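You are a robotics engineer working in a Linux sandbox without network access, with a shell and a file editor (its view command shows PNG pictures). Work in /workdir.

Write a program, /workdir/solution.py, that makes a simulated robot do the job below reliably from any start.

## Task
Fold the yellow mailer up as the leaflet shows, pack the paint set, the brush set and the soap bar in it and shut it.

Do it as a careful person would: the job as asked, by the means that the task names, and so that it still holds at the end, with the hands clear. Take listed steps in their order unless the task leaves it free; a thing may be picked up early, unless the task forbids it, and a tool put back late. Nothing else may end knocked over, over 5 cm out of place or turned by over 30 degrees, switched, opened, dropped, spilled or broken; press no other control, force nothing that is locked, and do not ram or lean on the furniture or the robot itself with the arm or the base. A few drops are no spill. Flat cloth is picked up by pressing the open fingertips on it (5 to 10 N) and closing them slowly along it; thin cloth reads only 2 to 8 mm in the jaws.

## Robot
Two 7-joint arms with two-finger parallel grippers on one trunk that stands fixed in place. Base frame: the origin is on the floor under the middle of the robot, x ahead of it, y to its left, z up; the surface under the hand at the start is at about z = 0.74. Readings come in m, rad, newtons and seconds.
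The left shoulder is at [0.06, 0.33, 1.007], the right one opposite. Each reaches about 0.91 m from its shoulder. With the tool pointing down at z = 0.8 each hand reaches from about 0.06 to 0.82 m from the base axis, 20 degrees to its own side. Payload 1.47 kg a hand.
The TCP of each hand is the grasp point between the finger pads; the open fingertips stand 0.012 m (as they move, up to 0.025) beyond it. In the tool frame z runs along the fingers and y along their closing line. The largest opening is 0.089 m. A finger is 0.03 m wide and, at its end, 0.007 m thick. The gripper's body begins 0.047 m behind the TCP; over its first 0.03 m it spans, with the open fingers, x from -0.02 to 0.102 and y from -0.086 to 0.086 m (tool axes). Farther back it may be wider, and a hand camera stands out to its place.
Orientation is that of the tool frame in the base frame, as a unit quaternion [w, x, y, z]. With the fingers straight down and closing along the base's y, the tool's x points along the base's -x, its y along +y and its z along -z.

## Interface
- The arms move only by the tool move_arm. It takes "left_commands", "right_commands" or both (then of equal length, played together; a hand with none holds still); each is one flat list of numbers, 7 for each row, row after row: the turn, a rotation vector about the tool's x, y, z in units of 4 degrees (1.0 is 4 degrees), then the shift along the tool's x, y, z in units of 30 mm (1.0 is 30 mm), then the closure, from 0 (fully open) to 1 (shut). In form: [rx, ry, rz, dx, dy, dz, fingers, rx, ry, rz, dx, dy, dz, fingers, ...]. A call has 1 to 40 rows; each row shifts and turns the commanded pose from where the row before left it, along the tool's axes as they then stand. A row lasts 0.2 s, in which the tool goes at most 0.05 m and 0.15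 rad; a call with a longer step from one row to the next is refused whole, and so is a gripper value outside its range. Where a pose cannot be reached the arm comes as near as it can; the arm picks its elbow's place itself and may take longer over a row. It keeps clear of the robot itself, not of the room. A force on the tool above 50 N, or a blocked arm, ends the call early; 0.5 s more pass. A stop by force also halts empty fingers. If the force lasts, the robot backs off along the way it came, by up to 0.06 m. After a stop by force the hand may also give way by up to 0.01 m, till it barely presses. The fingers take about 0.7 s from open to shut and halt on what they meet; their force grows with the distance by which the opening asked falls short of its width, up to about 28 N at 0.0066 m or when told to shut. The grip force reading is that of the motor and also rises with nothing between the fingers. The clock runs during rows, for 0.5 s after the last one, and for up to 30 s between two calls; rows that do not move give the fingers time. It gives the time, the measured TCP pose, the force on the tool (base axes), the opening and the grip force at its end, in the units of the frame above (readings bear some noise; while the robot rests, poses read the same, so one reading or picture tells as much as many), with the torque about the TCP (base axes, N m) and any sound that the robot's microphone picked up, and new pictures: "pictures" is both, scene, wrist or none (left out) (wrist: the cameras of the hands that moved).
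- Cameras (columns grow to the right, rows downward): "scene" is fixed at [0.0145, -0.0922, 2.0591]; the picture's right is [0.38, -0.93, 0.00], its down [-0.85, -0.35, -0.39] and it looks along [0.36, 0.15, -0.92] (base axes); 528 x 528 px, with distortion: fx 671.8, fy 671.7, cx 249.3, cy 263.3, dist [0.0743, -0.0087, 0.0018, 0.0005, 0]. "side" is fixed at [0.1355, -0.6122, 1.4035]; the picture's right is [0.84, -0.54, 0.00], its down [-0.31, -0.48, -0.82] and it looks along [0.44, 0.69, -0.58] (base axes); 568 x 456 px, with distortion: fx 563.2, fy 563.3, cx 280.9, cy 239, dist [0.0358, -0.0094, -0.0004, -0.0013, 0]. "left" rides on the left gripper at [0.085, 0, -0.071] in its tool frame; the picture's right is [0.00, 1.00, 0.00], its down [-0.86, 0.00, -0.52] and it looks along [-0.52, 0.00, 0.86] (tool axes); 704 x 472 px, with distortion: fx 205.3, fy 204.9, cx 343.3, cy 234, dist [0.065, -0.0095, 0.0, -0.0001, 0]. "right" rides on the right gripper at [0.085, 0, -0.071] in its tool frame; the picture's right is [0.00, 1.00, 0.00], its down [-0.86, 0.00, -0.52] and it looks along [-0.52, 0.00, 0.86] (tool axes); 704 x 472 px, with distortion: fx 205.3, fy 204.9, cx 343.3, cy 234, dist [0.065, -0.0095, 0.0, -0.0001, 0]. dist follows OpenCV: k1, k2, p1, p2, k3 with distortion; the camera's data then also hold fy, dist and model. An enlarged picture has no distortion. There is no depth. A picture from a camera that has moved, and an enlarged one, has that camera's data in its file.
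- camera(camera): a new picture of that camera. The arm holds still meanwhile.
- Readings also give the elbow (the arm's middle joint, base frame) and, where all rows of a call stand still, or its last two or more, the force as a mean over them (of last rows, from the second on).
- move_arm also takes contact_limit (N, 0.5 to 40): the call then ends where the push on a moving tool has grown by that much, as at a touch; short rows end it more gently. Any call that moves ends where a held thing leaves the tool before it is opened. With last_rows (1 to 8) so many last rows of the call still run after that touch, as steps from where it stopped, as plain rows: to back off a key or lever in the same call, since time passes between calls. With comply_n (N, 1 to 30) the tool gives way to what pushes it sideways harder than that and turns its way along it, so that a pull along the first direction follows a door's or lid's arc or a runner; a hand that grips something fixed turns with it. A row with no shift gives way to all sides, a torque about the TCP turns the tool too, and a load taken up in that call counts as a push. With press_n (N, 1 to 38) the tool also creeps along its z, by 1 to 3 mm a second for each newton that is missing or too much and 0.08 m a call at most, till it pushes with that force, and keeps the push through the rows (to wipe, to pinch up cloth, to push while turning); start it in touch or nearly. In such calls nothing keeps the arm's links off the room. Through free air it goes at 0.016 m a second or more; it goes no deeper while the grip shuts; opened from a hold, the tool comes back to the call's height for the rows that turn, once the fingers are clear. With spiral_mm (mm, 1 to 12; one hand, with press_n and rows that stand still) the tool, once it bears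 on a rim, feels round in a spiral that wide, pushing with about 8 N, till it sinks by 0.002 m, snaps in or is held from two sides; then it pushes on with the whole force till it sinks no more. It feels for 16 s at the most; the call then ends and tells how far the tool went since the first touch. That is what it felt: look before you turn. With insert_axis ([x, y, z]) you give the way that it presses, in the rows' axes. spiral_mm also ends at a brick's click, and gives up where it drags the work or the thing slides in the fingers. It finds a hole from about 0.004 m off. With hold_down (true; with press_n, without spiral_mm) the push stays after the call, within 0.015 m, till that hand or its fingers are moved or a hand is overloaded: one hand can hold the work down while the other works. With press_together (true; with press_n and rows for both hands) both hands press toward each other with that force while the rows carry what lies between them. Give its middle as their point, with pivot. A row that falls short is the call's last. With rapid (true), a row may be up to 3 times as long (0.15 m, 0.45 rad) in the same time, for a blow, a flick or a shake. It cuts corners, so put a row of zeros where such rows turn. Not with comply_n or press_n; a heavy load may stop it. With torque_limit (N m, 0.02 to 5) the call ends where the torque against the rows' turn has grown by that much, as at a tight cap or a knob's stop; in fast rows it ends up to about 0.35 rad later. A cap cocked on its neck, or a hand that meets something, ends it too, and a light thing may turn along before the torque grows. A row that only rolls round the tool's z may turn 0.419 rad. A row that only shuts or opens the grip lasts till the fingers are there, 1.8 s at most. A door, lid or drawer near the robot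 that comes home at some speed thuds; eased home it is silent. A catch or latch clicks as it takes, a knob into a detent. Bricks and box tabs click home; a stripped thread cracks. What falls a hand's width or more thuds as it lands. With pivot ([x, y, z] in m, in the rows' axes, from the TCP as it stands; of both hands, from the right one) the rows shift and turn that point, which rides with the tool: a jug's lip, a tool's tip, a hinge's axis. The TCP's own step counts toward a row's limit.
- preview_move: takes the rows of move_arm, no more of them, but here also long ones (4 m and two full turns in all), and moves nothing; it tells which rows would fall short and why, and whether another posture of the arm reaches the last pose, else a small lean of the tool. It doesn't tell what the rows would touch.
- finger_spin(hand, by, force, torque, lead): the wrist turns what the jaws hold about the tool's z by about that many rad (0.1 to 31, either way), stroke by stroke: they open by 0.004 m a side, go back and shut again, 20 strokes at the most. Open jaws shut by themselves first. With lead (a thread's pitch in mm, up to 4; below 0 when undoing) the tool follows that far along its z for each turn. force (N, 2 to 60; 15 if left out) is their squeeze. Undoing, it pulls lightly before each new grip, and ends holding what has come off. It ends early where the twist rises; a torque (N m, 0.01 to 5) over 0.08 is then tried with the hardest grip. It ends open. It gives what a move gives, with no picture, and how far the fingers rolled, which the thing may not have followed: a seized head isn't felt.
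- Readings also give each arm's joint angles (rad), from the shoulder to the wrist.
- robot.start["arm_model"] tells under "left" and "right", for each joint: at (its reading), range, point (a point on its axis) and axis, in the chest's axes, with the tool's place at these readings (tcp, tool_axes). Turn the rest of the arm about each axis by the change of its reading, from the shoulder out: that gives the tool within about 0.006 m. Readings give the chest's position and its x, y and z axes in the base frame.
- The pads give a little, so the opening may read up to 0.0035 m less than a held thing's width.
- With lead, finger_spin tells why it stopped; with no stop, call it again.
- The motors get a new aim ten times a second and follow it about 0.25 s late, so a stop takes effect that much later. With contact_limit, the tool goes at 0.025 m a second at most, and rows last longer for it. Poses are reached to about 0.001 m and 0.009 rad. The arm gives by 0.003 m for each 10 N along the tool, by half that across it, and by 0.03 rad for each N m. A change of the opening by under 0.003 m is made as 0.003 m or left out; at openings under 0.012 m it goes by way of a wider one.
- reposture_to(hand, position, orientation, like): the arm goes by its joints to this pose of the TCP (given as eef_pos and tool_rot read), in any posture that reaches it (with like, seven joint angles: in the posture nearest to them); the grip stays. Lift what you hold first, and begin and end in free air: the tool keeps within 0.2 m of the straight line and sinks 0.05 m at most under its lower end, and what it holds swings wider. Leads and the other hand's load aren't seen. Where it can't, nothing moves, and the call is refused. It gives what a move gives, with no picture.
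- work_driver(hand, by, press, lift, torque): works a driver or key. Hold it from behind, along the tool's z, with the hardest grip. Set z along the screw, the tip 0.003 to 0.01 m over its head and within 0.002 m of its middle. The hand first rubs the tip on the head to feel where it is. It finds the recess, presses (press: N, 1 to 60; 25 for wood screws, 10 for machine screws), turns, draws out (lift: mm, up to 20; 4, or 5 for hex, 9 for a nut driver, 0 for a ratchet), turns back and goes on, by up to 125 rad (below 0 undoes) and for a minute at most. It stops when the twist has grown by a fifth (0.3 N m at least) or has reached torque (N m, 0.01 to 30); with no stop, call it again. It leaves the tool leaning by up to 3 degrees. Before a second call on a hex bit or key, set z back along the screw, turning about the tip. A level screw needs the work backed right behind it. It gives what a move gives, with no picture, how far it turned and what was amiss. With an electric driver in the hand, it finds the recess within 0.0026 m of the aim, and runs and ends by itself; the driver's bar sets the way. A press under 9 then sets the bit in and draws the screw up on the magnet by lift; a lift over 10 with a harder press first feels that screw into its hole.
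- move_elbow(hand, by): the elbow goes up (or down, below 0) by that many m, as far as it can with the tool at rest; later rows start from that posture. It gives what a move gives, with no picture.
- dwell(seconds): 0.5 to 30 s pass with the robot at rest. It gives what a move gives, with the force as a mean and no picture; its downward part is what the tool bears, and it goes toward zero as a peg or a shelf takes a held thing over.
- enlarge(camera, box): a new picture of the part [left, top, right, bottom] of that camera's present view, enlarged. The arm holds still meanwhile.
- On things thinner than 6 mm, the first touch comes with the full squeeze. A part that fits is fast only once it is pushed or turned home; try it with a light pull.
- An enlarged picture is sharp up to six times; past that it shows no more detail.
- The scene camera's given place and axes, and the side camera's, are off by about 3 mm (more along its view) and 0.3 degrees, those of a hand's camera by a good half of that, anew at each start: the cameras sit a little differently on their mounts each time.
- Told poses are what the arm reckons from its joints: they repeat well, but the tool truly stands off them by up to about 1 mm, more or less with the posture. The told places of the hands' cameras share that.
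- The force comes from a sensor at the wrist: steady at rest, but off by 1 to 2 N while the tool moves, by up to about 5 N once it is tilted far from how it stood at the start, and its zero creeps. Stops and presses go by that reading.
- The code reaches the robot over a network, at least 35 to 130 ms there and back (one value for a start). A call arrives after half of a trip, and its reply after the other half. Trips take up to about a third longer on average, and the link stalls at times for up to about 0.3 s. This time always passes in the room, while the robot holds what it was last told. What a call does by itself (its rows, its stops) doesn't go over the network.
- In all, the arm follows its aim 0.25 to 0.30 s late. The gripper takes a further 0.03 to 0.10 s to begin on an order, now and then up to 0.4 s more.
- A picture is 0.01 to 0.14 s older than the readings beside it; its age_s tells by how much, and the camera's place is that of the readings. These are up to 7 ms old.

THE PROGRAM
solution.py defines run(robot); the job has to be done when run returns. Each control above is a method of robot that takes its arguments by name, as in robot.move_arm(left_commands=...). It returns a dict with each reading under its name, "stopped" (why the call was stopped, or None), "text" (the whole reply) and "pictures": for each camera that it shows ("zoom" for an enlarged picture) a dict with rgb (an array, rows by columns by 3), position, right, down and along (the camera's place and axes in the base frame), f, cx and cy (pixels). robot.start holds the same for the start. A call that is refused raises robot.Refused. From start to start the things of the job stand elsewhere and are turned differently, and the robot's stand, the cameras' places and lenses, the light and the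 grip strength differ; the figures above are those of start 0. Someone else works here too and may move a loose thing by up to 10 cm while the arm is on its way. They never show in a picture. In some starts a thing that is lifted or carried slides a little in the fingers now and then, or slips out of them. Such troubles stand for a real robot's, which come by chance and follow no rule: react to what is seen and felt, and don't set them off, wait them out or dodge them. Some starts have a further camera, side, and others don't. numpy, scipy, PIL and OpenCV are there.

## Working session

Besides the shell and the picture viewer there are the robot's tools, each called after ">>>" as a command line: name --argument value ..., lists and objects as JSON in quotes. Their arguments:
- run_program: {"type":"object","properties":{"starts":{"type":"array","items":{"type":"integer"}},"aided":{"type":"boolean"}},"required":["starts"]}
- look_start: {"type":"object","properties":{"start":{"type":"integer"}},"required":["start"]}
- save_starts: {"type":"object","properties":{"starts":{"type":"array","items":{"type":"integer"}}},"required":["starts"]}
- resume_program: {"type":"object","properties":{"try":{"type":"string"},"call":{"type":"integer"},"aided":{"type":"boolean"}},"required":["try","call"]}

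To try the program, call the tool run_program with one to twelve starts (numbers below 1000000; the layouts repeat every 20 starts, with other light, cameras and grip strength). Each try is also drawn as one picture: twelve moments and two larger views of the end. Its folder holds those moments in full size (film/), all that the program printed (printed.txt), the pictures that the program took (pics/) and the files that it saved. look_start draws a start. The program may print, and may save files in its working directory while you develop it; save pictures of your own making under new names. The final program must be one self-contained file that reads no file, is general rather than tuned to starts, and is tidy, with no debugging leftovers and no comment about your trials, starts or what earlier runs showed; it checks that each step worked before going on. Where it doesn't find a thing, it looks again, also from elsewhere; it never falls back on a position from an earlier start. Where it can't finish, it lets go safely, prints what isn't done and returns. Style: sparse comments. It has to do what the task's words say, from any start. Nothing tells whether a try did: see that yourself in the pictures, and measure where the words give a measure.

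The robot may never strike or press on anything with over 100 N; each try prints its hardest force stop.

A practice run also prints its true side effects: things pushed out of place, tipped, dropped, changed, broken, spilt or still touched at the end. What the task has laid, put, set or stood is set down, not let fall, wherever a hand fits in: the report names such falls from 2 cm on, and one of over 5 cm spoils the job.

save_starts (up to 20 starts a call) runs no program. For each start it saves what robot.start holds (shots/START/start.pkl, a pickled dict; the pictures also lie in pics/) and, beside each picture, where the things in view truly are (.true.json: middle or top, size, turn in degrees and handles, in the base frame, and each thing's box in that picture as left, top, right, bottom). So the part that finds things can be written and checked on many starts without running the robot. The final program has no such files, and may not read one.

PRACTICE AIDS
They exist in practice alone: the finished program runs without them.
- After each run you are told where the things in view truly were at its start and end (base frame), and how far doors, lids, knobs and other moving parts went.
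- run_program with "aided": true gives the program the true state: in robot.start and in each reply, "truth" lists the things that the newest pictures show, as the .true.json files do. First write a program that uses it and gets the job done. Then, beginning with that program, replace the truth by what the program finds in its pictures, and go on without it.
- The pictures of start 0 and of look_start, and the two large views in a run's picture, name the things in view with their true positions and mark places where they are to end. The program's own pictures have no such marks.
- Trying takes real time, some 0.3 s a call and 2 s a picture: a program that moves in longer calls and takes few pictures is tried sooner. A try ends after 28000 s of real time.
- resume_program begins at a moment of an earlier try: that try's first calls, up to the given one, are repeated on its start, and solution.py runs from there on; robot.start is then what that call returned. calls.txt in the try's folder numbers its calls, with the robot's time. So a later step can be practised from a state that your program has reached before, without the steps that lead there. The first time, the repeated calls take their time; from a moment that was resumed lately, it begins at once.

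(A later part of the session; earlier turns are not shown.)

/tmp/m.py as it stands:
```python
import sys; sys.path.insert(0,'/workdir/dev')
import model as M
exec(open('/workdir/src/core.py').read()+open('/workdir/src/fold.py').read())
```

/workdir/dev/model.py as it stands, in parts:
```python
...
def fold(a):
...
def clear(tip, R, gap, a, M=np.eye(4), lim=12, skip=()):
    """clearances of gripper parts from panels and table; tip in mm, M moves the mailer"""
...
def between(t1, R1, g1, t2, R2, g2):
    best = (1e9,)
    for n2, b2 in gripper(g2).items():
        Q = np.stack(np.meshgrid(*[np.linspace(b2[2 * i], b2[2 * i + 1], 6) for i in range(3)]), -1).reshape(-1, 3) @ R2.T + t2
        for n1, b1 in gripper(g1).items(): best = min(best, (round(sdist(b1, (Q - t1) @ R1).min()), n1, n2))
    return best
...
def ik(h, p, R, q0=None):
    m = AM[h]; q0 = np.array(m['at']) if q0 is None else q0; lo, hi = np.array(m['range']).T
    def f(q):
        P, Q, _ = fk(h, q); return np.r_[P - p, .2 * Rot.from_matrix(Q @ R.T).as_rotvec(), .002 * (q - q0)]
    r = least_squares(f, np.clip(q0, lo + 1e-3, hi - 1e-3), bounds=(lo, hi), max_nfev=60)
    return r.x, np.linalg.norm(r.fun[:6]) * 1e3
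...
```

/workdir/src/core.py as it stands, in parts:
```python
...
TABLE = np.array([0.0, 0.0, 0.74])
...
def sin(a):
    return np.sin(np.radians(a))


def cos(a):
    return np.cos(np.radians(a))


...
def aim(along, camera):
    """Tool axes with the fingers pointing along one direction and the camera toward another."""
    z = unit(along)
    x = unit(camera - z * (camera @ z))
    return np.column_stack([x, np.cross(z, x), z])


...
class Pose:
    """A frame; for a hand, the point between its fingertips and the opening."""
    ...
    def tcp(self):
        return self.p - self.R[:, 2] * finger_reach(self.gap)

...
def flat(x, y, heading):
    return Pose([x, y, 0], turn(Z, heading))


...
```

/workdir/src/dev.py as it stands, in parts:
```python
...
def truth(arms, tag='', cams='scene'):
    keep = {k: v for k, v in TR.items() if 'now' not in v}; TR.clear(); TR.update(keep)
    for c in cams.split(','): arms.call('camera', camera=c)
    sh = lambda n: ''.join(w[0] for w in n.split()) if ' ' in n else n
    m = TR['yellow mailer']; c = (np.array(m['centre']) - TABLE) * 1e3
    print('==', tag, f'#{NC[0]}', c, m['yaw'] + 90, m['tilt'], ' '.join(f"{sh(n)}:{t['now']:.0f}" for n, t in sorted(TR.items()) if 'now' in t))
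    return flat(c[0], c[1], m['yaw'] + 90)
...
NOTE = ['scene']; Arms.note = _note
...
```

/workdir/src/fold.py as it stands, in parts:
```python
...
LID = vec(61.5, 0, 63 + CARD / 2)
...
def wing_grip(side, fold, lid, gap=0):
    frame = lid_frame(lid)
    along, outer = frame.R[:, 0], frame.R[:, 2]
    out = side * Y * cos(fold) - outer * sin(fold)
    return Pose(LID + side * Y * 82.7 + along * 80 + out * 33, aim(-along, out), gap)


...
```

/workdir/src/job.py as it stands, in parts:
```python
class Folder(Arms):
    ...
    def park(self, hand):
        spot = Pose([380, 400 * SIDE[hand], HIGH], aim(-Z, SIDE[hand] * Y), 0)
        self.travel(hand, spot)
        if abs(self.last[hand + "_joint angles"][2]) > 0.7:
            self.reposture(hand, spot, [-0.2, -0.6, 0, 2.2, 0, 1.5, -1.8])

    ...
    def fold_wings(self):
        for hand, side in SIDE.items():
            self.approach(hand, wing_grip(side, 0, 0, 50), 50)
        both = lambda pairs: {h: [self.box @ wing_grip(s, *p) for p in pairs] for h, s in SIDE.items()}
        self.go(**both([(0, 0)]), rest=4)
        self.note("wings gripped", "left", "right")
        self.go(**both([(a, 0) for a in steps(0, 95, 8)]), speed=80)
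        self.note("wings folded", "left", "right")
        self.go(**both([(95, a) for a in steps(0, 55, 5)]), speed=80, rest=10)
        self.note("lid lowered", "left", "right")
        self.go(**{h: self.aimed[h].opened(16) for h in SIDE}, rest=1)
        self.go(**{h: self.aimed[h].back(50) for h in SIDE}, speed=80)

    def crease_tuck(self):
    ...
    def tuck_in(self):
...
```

>>> resume_program --try "031_start0" --call 180 --aided true

```text
start 0: the program ran to its end; ended at 573 s after 59 calls; force stops 0; side effects: kit box right dust is still touched; kit box left dust is still touched; picture: runs/032_start0/film.png
truly, at the start (base frame, m): yellow mailer middle [0.45, 0.025, 0.741], turned -92.0 degrees; paint set middle [0.398, 0.343, 0.749], turned -175.0 degrees; yellow mailer inside top [0.454, 0.025, 0.743], turned -92.0 degrees; brush set middle [0.649, -0.24, 0.748], turned -14.0 degrees; soap bar middle [0.6, 0.2, 0.749], turned 167.0 degrees; yellow mailer left wall top middle [0.454, 0.185, 0.741], turned to 0.0 degrees (shut 90.0, open 0.0); yellow mailer left inner wall middle [0.455, 0.219, 0.741], turned to 0.0 degrees (shut 90.0, open 0.0); yellow mailer left outer wall middle [0.453, 0.15, 0.741], turned to 0.0 degrees (shut 90.0, open 0.0); yellow mailer left front ear middle [0.361, 0.145, 0.741], turned to -0.0 degrees (shut 90.0, open 0.0); yellow mailer right front ear middle [0.354, -0.09, 0.741], turned to -0.0 degrees (shut 90.0, open 0.0); yellow mailer right outer wall middle [0.446, -0.1, 0.741], turned to 0.0 degrees (shut 90.0, open 0.0); yellow mailer right wall top middle [0.445, -0.135, 0.741], turned to 0.0 degrees (shut 90.0, open 0.0); yellow mailer right inner wall middle [0.444, -0.169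, 0.741], turned to 0.0 degrees (shut 90.0, open 0.0); yellow mailer left back ear middle [0.545, 0.14, 0.741], turned to 0.0 degrees (shut 90.0, open 0.0); yellow mailer front wall middle [0.357, 0.028, 0.741], turned to 0.0 degrees (shut 90.0, open 0.0); yellow mailer right back ear middle [0.538, -0.095, 0.741], turned to 0.0 degrees (shut 90.0, open 0.0)
truly, at the end (base frame, m): yellow mailer middle [0.432, 0.014, 0.741], turned -85.0 degrees; paint set middle [0.432, 0.04, 0.752], turned -174.0 degrees; yellow mailer inside top [0.436, 0.014, 0.743], turned -85.0 degrees; brush set middle [0.418, 0.013, 0.769], turned 95.0 degrees; soap bar middle [0.427, -0.019, 0.752], turned -175.0 degrees; yellow mailer left lid wing middle [0.463, 0.097, 0.865], turned to 93.5 degrees (shut 90.0, open 0.0); yellow mailer right lid wing middle [0.477, -0.064, 0.865], turned to 90.5 degrees (shut 90.0, open 0.0); yellow mailer lid middle [0.493, 0.019, 0.864], turned to -0.0 degrees (shut 90.0, open 0.0); yellow mailer tuck flap middle [0.493, 0.019, 0.952], turned to 0.0 degrees (shut 90.0, open 0.0); yellow mailer left wall top middle [0.424, 0.104, 0.804], turned to 91.1 degrees (shut 90.0, open 0.0); yellow mailer right wall top middle [0.439, -0.076, 0.804], turned to 90.5 degrees (shut 90.0, open 0.0); yellow mailer left back ear middle [0.458, 0.107, 0.772], turned to 89.5 degrees (shut 90.0, open 0.0); yellow mailer left inner wall middle [0.424, 0.1, 0.773], turned to 88.2 degrees (shut 90.0, open 0.0); yellow mailer right inner wall middle [0.439, -0.072, 0.773], turned to 88.8 degrees (shut 90.0, open 0.0); yellow mailer left outer wall middle [0.424, 0.107, 0.773], turned to 89.6 degrees (shut 90.0, open 0.0); yellow mailer right outer wall middle [0.44, -0.079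, 0.773], turned to 89.6 degrees (shut 90.0, open 0.0)
truly, parts that move: yellow mailer left wall top turns from 90 (shut) to 0 (open) degrees: 0 at the start, 0 to 97.9 on the way, 91.1 at the end; yellow mailer left inner wall turns from 90 (shut) to 0 (open) degrees: 0 at the start, 0 to 108.2 on the way, 88.2 at the end; yellow mailer left outer wall turns from 90 (shut) to 0 (open) degrees: 0 at the start, 0 to 90.4 on the way, 89.6 at the end; yellow mailer left front ear turns from 90 (shut) to 0 (open) degrees: -0 at the start, -0 to 90 on the way, 89.5 at the end; yellow mailer right front ear turns from 90 (shut) to 0 (open) degrees: -0 at the start, -0 to -0 on the way, -0 at the end; yellow mailer right outer wall turns from 90 (shut) to 0 (open) degrees: 0 at the start, 0 to 89.6 on the way, 89.6 at the end; yellow mailer right wall top turns from 90 (shut) to 0 (open) degrees: 0 at the start, 0 to 90.6 on the way, 90.5 at the end; yellow mailer right inner wall turns from 90 (shut) to 0 (open) degrees: 0 at the start, 0 to 88.8 on the way, 88.8 at the end
== built #5 [430.  16.   1.] 4.0 0 lbe:90 lfe:90 liw:88 llw:1 low:90 lwt:91 riw:89 rlw:0 row:90 rwt:90 tf:0
grip soap bar 40.099999999999994 18.6 [ 0.1 -0.6 -0.5]
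   put None l [ -7.4 -31.6   9. ] g43.9 F[-0.3 -0.1 -0.2]
== soap bar #20 [430.  16.   1.] 4.0 0 lbe:90 lfe:90 liw:88 llw:1 low:90 lwt:91 riw:89 rlw:0 row:90 rwt:90 tf:0
[ -7.3 -32.6  12. ] -176.0 0
grip paint set 52.0 17.0 [-0.1 -0.1 -0.7]
 #29 t508 l [431.3  42.2  13.4] e[0.9 1.1 3.4] a0.5 F[-0.1  0.3  1. ] T[-0.3 -0.8  0. ] g52.0 stopped in row 3 (left hand): the force on the tool changed by as much as was asked; the commanded pose now li
   put stopped in row 3 (le l [ 2.8 25.9 13.4] g56.4 F[-0.4 -0.1 -0.1]
== paint set #35 [431.  15.   1.] 4.0 0 lbe:90 lfe:90 liw:88 llw:1 low:90 lwt:91 riw:89 rlw:0 row:90 rwt:90 tf:0
[ 1.9 26.9 12. ] -175.0 0
grip brush set 29.9 18.8 [ 0.  -0.1 -0.4]
 #45 t550 r [416.7  14.2  26.8] e[-0.3  0.3  1.1] a0.5 F[-0.4  0.3  0.4] T[-0.6 -0.5  0.1] g29.9 stopped in row 3 (right hand): the force on the tool changed by as much as was asked; the commanded pose now l
   put stopped in row 3 (ri r [-14.3   0.1  27. ] g34.0 F[-0.5  0.1  0.2]
== brush set #50 [431.  15.   1.] 4.0 0 lbe:90 lfe:90 liw:88 llw:1 low:90 lwt:91 riw:89 rlw:0 row:90 rwt:90 tf:0
[-14.   1.  29.] 94.0 0
   wings gripped l [ 60.9 116.3 143.6] g2.7 F[-0.5  0.5  0.2] r [  60.9 -117.3  144. ] g2.7 F[ 0.  -1.5  0.3]
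== wings gripped #57 [430.  15.   2.] 4.0 0 lbe:90 liw:88 llw:-0 low:90 lwt:91 lid:0 riw:89 rlw:0 row:90 rwt:90 tf:0
 #58 right hand out of reach, approached as far as the arm can: row 12 (row 12: the arm would meet the other arm; short by 0.003 m and 0.087 rad) [1.894, 0.764, -1.562, 2.035, 0.827, 1.229, 3.061]
 #58 t573 r [464.6 -65.  144.9] e[-0.6 -2.5  0.8] a5.3 F[-1.   2.3  0.9] T[ 0.2 -3.2  1.7] g3.1 
TROUBLE the right hand fell short
== end #59 [432.  14.   1.] 5.0 0 lbe:90 liw:88 llw:94 low:90 lwt:91 lid:-0 riw:89 rlw:90 row:90 rwt:90 tf:0
```

```bash
cd /workdir
python3 - <<'E'
s=open('/workdir/src/fold.py').read()
s=s.replace("return Pose(LID + side * Y * 82.7 + along * 80 + out * 33, aim(-along, out), gap)","return Pose(LID + side * Y * 82.7 + along * 82 + out * 29, aim(-along * cos(10) - out * sin(10), -out), gap)")
open('/workdir/src/fold.py','w').write(s)
E
cat > /tmp/t.py <<'E'
exec(open('/tmp/m.py').read())
base=dict(front=90,back=90,**{n+s:90 for n in('fear','bear','outer','top','inner') for s in 'LR'})
for f,l,g in ((0,0,50),(0,0,3),(25,0,3),(50,0,3),(94,0,3),(94,30,3),(94,55,3),(90,55,16)):
    p=wing_grip(1,f,l,g); q=wing_grip(-1,f,l,g); print('wing',f,l,p.p.round(),M.clear(p.p,p.R,p.gap,dict(base,lid=l,wingL=f,wingR=f),lim=9),M.between(p.p,p.R,g,q.p,q.R,g))
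np.set_printoptions(precision=2,suppress=True,linewidth=200)
for x in (371,450,576):
  B=flat(x,0,0); q=np.array([0.5,0,0,2.1,0,1.3,-1.])
  for f,l in ((0,0),(50,0),(94,0),(94,20),(94,40),(94,55)):
    P=B@wing_grip(1,f,l,3); q,e=M.ik('left',P.tcp()/1e3+TABLE,P.R,q)
    if l in(0,55): print(x,f,l,q,round(e))
E
python3 /tmp/t.py
sed -i 's/steps(0, 95, 8)/steps(0, 94, 8)/; s/(95, a)/(94, a)/' src/job.py
(cat /tmp/common.py; cat <<'E'
def trial(A):
    A.box = truth(A, 'packed', 'scene')
    NOTE[0] = 'side,scene'
    A.fold_wings()
    A.park('left'); A.park('right')
    A.box = truth(A, 'wings done', 'side,scene')
    A.crease_tuck()
    truth(A, 'creased', 'side,scene')
    A.tuck_in()
    truth(A, 'tucked', 'side,scene')
E
) | ./mk
```

```text
wing 0 0 [ 62. 112. 146.] cam/tuck:4 (43, 'cam', 'cam')
wing 0 0 [ 62. 112. 146.] pad-1/wingL:0 pad1/wingL:0 cam/tuck:6 rib-1/wingL:7 rib1/wingL:7 (44, 'cam', 'cam')
wing 25 0 [ 49. 109. 146.] pad-1/wingL:0 pad1/wingL:0 cam/tuck:6 rib-1/wingL:7 rib1/wingL:7 (42, 'cam', 'cam')
wing 50 0 [ 39. 101. 146.] pad-1/wingL:0 pad1/wingL:0 rib-1/wingL:7 rib1/wingL:7 (63, 'cam', 'cam')
wing 94 0 [ 33.  81. 146.] pad1/wingL:0 pad-1/wingL:0 rib1/wingL:7 rib-1/wingL:7 (50, 'knuck1', 'knuck-1')
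wing 94 30 [ -5.  81. 121.] pad1/wingL:0 pad-1/wingL:0 rib1/wingL:7 rib-1/wingL:7 (50, 'knuck1', 'knuck-1')
wing 94 55 [-22.  81.  88.] pad1/wingL:0 pad-1/wingL:0 pad-1/topL:7 rib1/wingL:7 rib-1/wingL:7 pad-1/innerL:7 pad-1/outerL:8 (50, 'knuck1', 'knuck-1')
wing 90 55 [-22.  83.  88.] pad-1/wingL:7 pad1/wingL:7 pad-1/outerL:7 pad-1/topL:7 pad-1/innerL:9 (49, 'knuck1', 'knuck-1')
371 0 0 [ 0.5  -0.11 -0.04  2.36  0.21  0.82 -1.25] 0
371 50 0 [ 0.4  -0.23  0.17  2.5   0.1   0.69 -0.2 ] 0
371 94 0 [ 0.31 -0.18  0.36  2.44 -0.08  0.75  0.8 ] 0
371 94 55 [-0.21 -1.16  1.76  2.96 -0.2   0.    1.94] 0
450 0 0 [ 0.41  0.12 -0.03  2.09  0.22  0.88 -1.32] 0
450 50 0 [ 0.46  0.    0.02  2.26  0.06  0.71 -0.27] 0
450 94 0 [ 0.53  0.03  0.04  2.22 -0.15  0.76  0.75] 0
450 94 55 [ 0.65  0.07  0.33  2.7  -1.96  0.98  2.81] 0
576 0 0 [ 0.28  0.5   0.03  1.55  0.18  1.05 -1.35] 0
576 50 0 [ 0.48  0.36 -0.12  1.79  0.13  0.83 -0.41] 0
576 94 0 [ 0.71  0.39 -0.29  1.76  0.03  0.85  0.5 ] 0
576 94 55 [ 0.99  0.29 -0.32  2.38 -2.2   0.73  2.85] 0
```

```bash
cd /workdir; sed -i 's/along \* 82 + out \* 29, aim(-along \* cos(10) - out \* sin(10), -out)/along * 85 + out * 28, aim(-along * cos(11) - out * sin(11), -out)/' src/fold.py; sed -i 's/2.2, 0, 1.5, -1.8\]/2.2, 0, 1.5, 1.4]/' src/job.py
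(cat /tmp/common.py; cat <<'E'
def trial(A):
    A.box = truth(A, 'packed', 'scene')
    NOTE[0] = 'side,scene'
    A.fold_wings(); print(A.last['left_joint angles'], A.last['right_joint angles'])
    A.park('left'); A.park('right')
    A.box = truth(A, 'wings done', 'side,scene')
    A.crease_tuck()
    truth(A, 'creased', 'side,scene')
    A.tuck_in()
    truth(A, 'tucked', 'side,scene')
E
) | ./mk
```

```text
(no output)
```

>>> resume_program --try "032_start0" --call 230 --aided true

```text
start 0: the program ran to its end; ended at 634 s after 48 calls; force stops 0; side effects: kit box lid is still touched; kit box right roll is still touched; picture: runs/033_start0/film.png
truly, at the start (base frame, m): yellow mailer middle [0.45, 0.025, 0.741], turned -92.0 degrees; paint set middle [0.398, 0.343, 0.749], turned -175.0 degrees; yellow mailer inside top [0.454, 0.025, 0.743], turned -92.0 degrees; brush set middle [0.649, -0.24, 0.748], turned -14.0 degrees; soap bar middle [0.6, 0.2, 0.749], turned 167.0 degrees; yellow mailer left wall top middle [0.454, 0.185, 0.741], turned to 0.0 degrees (shut 90.0, open 0.0); yellow mailer left inner wall middle [0.455, 0.219, 0.741], turned to 0.0 degrees (shut 90.0, open 0.0); yellow mailer left outer wall middle [0.453, 0.15, 0.741], turned to 0.0 degrees (shut 90.0, open 0.0); yellow mailer left front ear middle [0.361, 0.145, 0.741], turned to -0.0 degrees (shut 90.0, open 0.0); yellow mailer right front ear middle [0.354, -0.09, 0.741], turned to -0.0 degrees (shut 90.0, open 0.0); yellow mailer right outer wall middle [0.446, -0.1, 0.741], turned to 0.0 degrees (shut 90.0, open 0.0); yellow mailer right wall top middle [0.445, -0.135, 0.741], turned to 0.0 degrees (shut 90.0, open 0.0); yellow mailer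 right inner wall middle [0.444, -0.169, 0.741], turned to 0.0 degrees (shut 90.0, open 0.0); yellow mailer left back ear middle [0.545, 0.14, 0.741], turned to 0.0 degrees (shut 90.0, open 0.0); yellow mailer front wall middle [0.357, 0.028, 0.741], turned to 0.0 degrees (shut 90.0, open 0.0); yellow mailer right back ear middle [0.538, -0.095, 0.741], turned to 0.0 degrees (shut 90.0, open 0.0)
truly, at the end (base frame, m): yellow mailer middle [0.451, 0.018, 0.741], turned -86.0 degrees; paint set middle [0.452, 0.043, 0.752], turned -176.0 degrees; brush set middle [0.44, 0.018, 0.769], turned 93.0 degrees; soap bar middle [0.445, -0.016, 0.752], turned -177.0 degrees; yellow mailer tuck flap middle [0.384, 0.014, 0.875], turned to -3.3 degrees (shut 90.0, open 0.0); yellow mailer right wall top middle [0.457, -0.072, 0.804], turned to 90.5 degrees (shut 90.0, open 0.0); yellow mailer right lid wing middle [0.454, -0.065, 0.813], turned to 88.3 degrees (shut 90.0, open 0.0); yellow mailer right outer wall middle [0.457, -0.076, 0.773], turned to 89.6 degrees (shut 90.0, open 0.0); yellow mailer right inner wall middle [0.457, -0.068, 0.773], turned to 88.9 degrees (shut 90.0, open 0.0); yellow mailer right front ear middle [0.423, -0.074, 0.772], turned to 89.5 degrees (shut 90.0, open 0.0); yellow mailer lid middle [0.46, 0.018, 0.833], turned to 62.1 degrees (shut 90.0, open 0.0); yellow mailer front wall middle [0.39, 0.014, 0.773], turned to 89.5 degrees (shut 90.0, open 0.0); yellow mailer left wall top middle [0.446, 0.108, 0.804], turned to 91.1 degrees (shut 90.0, open 0.0); yellow mailer left inner wall middle [0.446, 0.104, 0.773], turned to 88.3 degrees (shut 90.0, open 0.0); yellow mailer left outer wall middle [0.446, 0.111, 0.773], turned to 89.6 degrees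 (shut 90.0, open 0.0); yellow mailer back wall middle [0.513, 0.022, 0.773], turned to 89.7 degrees (shut 90.0, open 0.0)
truly, parts that move: yellow mailer left wall top turns from 90 (shut) to 0 (open) degrees: 0 at the start, 0 to 91.2 on the way, 91.1 at the end; yellow mailer left inner wall turns from 90 (shut) to 0 (open) degrees: 0 at the start, 0 to 88.3 on the way, 88.3 at the end; yellow mailer left outer wall turns from 90 (shut) to 0 (open) degrees: 0 at the start, 0 to 89.6 on the way, 89.6 at the end; yellow mailer left front ear turns from 90 (shut) to 0 (open) degrees: -0 at the start, -0 to -0 on the way, -0 at the end; yellow mailer right front ear turns from 90 (shut) to 0 (open) degrees: -0 at the start, -0 to 89.6 on the way, 89.5 at the end; yellow mailer right outer wall turns from 90 (shut) to 0 (open) degrees: 0 at the start, 0 to 90 on the way, 89.6 at the end; yellow mailer right wall top turns from 90 (shut) to 0 (open) degrees: 0 at the start, 0 to 90.7 on the way, 90.5 at the end; yellow mailer right inner wall turns from 90 (shut) to 0 (open) degrees: 0 at the start, 0 to 88.9 on the way, 88.9 at the end
 g2.7 F[-0.4  0.5 -0.2]
== wings gripped #8 [430.  15.   2.] 4.0 0 liw:88 llw:0 low:90 lwt:91 lid:0 rfe:90 riw:89 rlw:0 row:90 rwt:90 tf:0
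   wings folded l [ 34.1  81.2 148. ] g3.1 F[ 0.1 -2.6  1.8] r [ 34.2 -79.5 149.3] g3.1 F[-0.6  1.4  0. ]
== wings folded #11 [431.  17.   2.] 3.0 0 liw:88 llw:95 low:90 lwt:91 lid:0 rfe:90 riw:89 rlw:93 row:90 rwt:90 tf:0
   lid lowered l [-24.   81.8  89. ] g3.1 F[ 0.1 -2.7  0.2] r [-23.1 -79.2  91.6] g3.1 F[-1.1  2.2  0.4]
== lid lowered #14 [431.  17.   2.] 4.0 0 bw:91 fw:89 liw:88 low:90 lwt:91 lid:53 rfe:90 riw:89 rlw:94 row:90 rwt:90 tf:0
[-0.182, -0.995, 1.508, 2.909, -0.822, 0.195, 2.325] [0.225, -0.168, 0.96, 2.815, -1.768, 0.888, 2.787]
== wings done #20 [431.  17.   1.] 4.0 0 liw:88 llw:82 low:90 lwt:91 lid:26 rfe:90 riw:89 rlw:82 row:90 rwt:90 tf:0
   tuck gripped l [-57.9  61.7 156.9] g0.0 F[-0.8  1.7  0.3]
== tuck gripped #29 [431.  17.   1.] 4.0 0 bw:91 fw:89 liw:88 llw:81 lwt:91 lid:25 rfe:90 riw:89 rlw:81 row:90 rwt:90 tf:0
   tuck folded l [-54.5  61.7 112.6] g0.0 F[-1.1  1.8  0.2]
== tuck folded #32 [431.  17.   1.] 4.0 0 fw:89 liw:88 llw:80 low:90 lwt:91 lid:25 rfe:90 riw:89 rlw:81 row:90 rwt:90
== creased #37 [431.  17.   1.] 4.0 0 bw:91 liw:88 llw:80 low:90 lwt:91 lid:25 rfe:90 riw:89 rlw:80 row:90 rwt:90
   astride l [-43.6  11.3 121.9] g68.7 F[-6.6  2.3 10.5]
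== astride #41 [431.  17.   1.] 4.0 0 bw:88 fw:90 liw:88 llw:88 low:90 lwt:91 lid:57 rfe:90 riw:89 rlw:88 row:90 rwt:91 tf:-14
 #42 t630 l [388.5  25.  109. ] e[-6.2  0.6  5.1] a16.7 F[-2.9  0.8  3.2] T[ 0.2 -1.2 -0.5] g55.8 stopped in row 5 (right hand): the held thing left the tool; the commanded pose is now the measured one
 #43 t632 l [402.8  25.6 103.7] e[ 1.4  0.5 -0.3] a0.3 F[-0.2 -0.5  0.5] T[ 0.4 -0.9  0. ] g43.5 stopped in row 5 (left hand): the held thing left the tool; the commanded pose is now the measured one
   tuck 109 l [-27.5  10.5 103.9] g43.5 F[-0.4 -0.3  0.6]
== tuck 109 #46 [451.  18.   1.] 4.0 0 bw:90 fw:90 liw:88 low:90 lwt:91 lid:62 rfe:90 riw:89 rlw:88 row:90 rwt:90 tf:-3
 #47 left hand out of reach, approached as far as the arm can: row 1 (row 1: joint 7 at its end (1 is at the shoulder); short by 0.005 m and 0.052 rad) [0.824, -0.026, 0.005, 2.477, -0.728, 0.527, 3.081]
 #47 t634 l [402.8  25.6 103.9] e[10.4  1.2 18.3] a10.2 F[-0.5 -0.1  0.7] T[ 0.4 -0.8  0.1] g43.5 
TROUBLE the left hand fell short
== end #48 [451.  18.   1.] 4.0 0 bw:90 fw:90 liw:88 low:90 lwt:91 lid:62 rfe:90 riw:89 rlw:88 row:90 rwt:90 tf:-3
```

```bash
cd /workdir && ls && cat mk && cat src/core.py
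```

```text
__pycache__
dev
mk
pics
runs
shots
solution.py
src
start0
state_ears.pkl
#!/bin/bash
cd /workdir; cat src/core.py src/fold.py src/job.py src/dev.py - > solution.py; python3 -m py_compile solution.py
import re

import cv2
import numpy as np
from scipy.spatial.transform import Rotation

# Lengths are in mm and angles in degrees; the origin lies on the table top, under the base frame's z axis.
TABLE = np.array([0.0, 0.0, 0.74])
OPEN = 88.7
CARD = 2.6
HIGH = 265
X, Y, Z = np.eye(3)
DOWN = np.diag([-1.0, 1.0, -1.0])
SIDE = {"left": 1, "right": -1}
OTHER = {"left": "right", "right": "left"}


class Trouble(Exception):
    pass


def vec(*a):
    return np.array(a, float)


def unit(v):
    return v / np.linalg.norm(v)


def sin(a):
    return np.sin(np.radians(a))


def cos(a):
    return np.cos(np.radians(a))


def bearing(v):
    return np.degrees(np.arctan2(v[1], v[0]))


def wrap(a, period=360):
    return (a + period / 2) % period - period / 2


def turn(axis, angle):
    return Rotation.from_rotvec(unit(axis) * np.radians(angle)).as_matrix()


def steps(a, b, size):
    return np.linspace(a, b, max(1, int(np.ceil(abs(b - a) / size))) + 1)[1:]


def aim(along, camera):
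    """Tool axes with the fingers pointing along one direction and the camera toward another."""
    z = unit(along)
    x = unit(camera - z * (camera @ z))
    return np.column_stack([x, np.cross(z, x), z])


def swing(along):
    axis = np.cross(-Z, along)
    size = np.linalg.norm(axis)
    return turn(axis, np.degrees(np.arctan2(size, -along[2]))) if size > 1e-9 else np.eye(3)


def finger_reach(gap):
    return np.sqrt(55 ** 2 - (max(gap, 0) / 2 - 8.9) ** 2) - 30


class Pose:
    """A frame; for a hand, the point between its fingertips and the opening."""

    def __init__(self, p, R=np.eye(3), gap=None):
        self.p, self.R, self.gap = np.array(p, float), R, gap

    def __matmul__(self, other):
        if isinstance(other, Pose):
            return Pose(self.p + self.R @ other.p, self.R @ other.R, other.gap)
        return np.asarray(other, float) @ self.R.T + self.p

    def inverse(self):
        return Pose(-self.R.T @ self.p, self.R.T)

    def moved(self, by):
        return Pose(self.p + by, self.R, self.gap)

    def back(self, by):
        return self.moved(-by * self.R[:, 2])

    def opened(self, gap):
        return Pose(self.p, self.R, gap)

    def tcp(self):
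        return self.p - self.R[:, 2] * finger_reach(self.gap)

    @property
    def heading(self):
        return bearing(self.R[:, 0])


def about(point, axis, angle):
    R = turn(axis, angle)
    return Pose(point - R @ point, R)


def flat(x, y, heading):
    return Pose([x, y, 0], turn(Z, heading))


class Arms:
    def __init__(self, robot):
        self.robot = robot
        self.last = dict(robot.start)
        self.aimed = {h: self.pose(h) for h in SIDE}
        self.holding = set()

    def pose(self, hand):
        w, x, y, z = self.last[hand + "_tool_rot"]
        R = Rotation.from_quat([x, y, z, w]).as_matrix()
        gap = min(self.gap(hand), OPEN)
        return Pose((self.last[hand + "_eef_pos"] - TABLE) * 1e3 + R[:, 2] * finger_reach(gap), R, gap)

    def gap(self, hand):
        return self.last[hand + "_finger_gap"] * 1e3

    def force(self, hand):
        return np.array(self.last[hand + "_ft_force"])

    def call(self, name, **arguments):
        reply = getattr(self.robot, name)(**arguments)
        self.last.update(reply)
        return reply

    def go(self, speed=200, spin=40, rest=0, options=None, **paths):
        """Runs the hands through lists of poses together; returns why it was stopped, if it was."""
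        paths = {h: p if isinstance(p, list) else [p] for h, p in paths.items()}
        trail = {h: [self.aimed[h]] for h in paths}
        for i in range(max(map(len, paths.values()))):
            legs, count = {}, 1
            for h, path in paths.items():
                a, b = trail[h][-1], path[min(i, len(path) - 1)]
                b = b.opened(a.gap) if b.gap is None else b
                legs[h] = a, b, Rotation.from_matrix(a.R.T @ b.R).as_rotvec()
                angle = np.linalg.norm(legs[h][2])
                way = np.linalg.norm(b.tcp() - a.tcp())
                count = max(count, int(np.ceil(max(way / speed, np.degrees(angle) / spin) * 5 - 1e-6)))
            for h, (a, b, rv) in legs.items():
                for t in np.arange(1, count + 1) / count:
                    R = a.R @ Rotation.from_rotvec(rv * t).as_matrix()
                    trail[h].append(Pose(a.p + (b.p - a.p) * t, R, a.gap + (b.gap - a.gap) * t))
        for poses in trail.values():
            poses += poses[-1:] * rest
        done, total = 0, len(poses) - 1
        while done < total:
            part = {h: [self.aimed[h]] + t[done + 1:done + 41] for h, t in trail.items()}
            rows = {h + "_commands": [x for a, b in zip(t, t[1:]) for x in self.row(a, b)] for h, t in part.items()}
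            reply = self.call("move_arm", **rows, **(options or {}))
            stopped = reply["stopped"]
            for h, t in part.items():
                self.aimed[h] = t[-1]
            self.log(paths, stopped)
            for h, t in part.items():
                if not stopped and h + " hand out of reach" in reply["text"] and self.strayed(h):
                    self.aimed[h] = self.pose(h).opened(t[-1].gap)
                    raise Trouble(f"the {h} hand fell short")
            if not stopped:
                done += 40
                continue
            for h in part:
                self.aimed[h] = self.pose(h)
            lost = re.search(r"row (\d+) \((\w+) hand\): the held thing left", stopped)
            if not lost and options and "contact_limit" in options and "passed its limit" not in stopped:
                return stopped
            if not lost or lost[2] in self.holding:
                raise Trouble(stopped)
            # Resting fingers that come off the card also count as a lost hold.
            done += int(lost[1]) - 1
            for h, t in trail.items():
                t[done] = self.aimed[h]
        return None

    def strayed(self, hand, by=4):
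        aimed, pose = self.aimed[hand], self.pose(hand)
        angle = np.degrees(Rotation.from_matrix(aimed.R.T @ pose.R).magnitude())
        return max(np.linalg.norm(aimed.tcp() - pose.tcp()), 2 * angle) > by + np.linalg.norm(self.force(hand)) / 2

    def log(self, hands, stopped):
        pass

    @staticmethod
    def row(a, b):
        rv = np.degrees(Rotation.from_matrix(a.R.T @ b.R).as_rotvec()) / 4
        shift = a.R.T @ (b.tcp() - a.tcp()) / 30
        return [float(x) for x in (*rv, *shift, np.clip(1 - b.gap / OPEN, 0, 1))]

    @staticmethod
    def roll_of(hand, pose, wrist=0.0):
        """The roll about the fingers, counted so that the last joint is near the given angle."""
        roll = bearing(-(swing(pose.R[:, 2]).T @ pose.R)[:, 0])
        middle = bearing(pose.back(270).p - vec(60, 330 * SIDE[hand], 0)) + (178 + np.degrees(wrist)) * SIDE[hand]
        return middle + wrap(roll - middle)

    def route(self, hand, goal, height):
        """Poses up to a safe height, over to above the goal and down to it."""
        a = self.aimed[hand]
        goal = goal.opened(a.gap) if goal.gap is None else goal
        p, q = (vec(*t.p[:2], max(t.p[2], height)) for t in (a, goal))
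        r0, r1 = self.roll_of(hand, a, self.last[hand + "_joint angles"][6]), self.roll_of(hand, goal)
        path = [Pose(p, a.R, a.gap)]
        for t in steps(0, 1, 1 / (1 + abs(r1 - r0) // 45)):
            R = swing(unit(a.R[:, 2] * (1 - t) + goal.R[:, 2] * t)) @ turn(Z, r0 + (r1 - r0) * t) @ DOWN
            path.append(Pose(p + (q - p) * t, R, a.gap + (goal.gap - a.gap) * t))
        return path + [goal]

    def travel(self, hand, goal, height=HIGH):
        if self.strayed(hand, 3):
            self.aimed[hand] = self.pose(hand).opened(self.aimed[hand].gap)
        return self.go(speed=240, spin=42, **{hand: self.route(hand, goal, height)})

    def reposture(self, hand, goal, like):
        goal = goal.opened(self.aimed[hand].gap)
        x, y, z, w = Rotation.from_matrix(goal.R).as_quat().tolist()
        self.call("reposture_to", hand=hand, position=(goal.tcp() / 1e3 + TABLE).tolist(), orientation=[w, x, y, z], like=like)
        self.aimed[hand] = goal

    def dwell(self, seconds):
        self.call("dwell", seconds=seconds)
```

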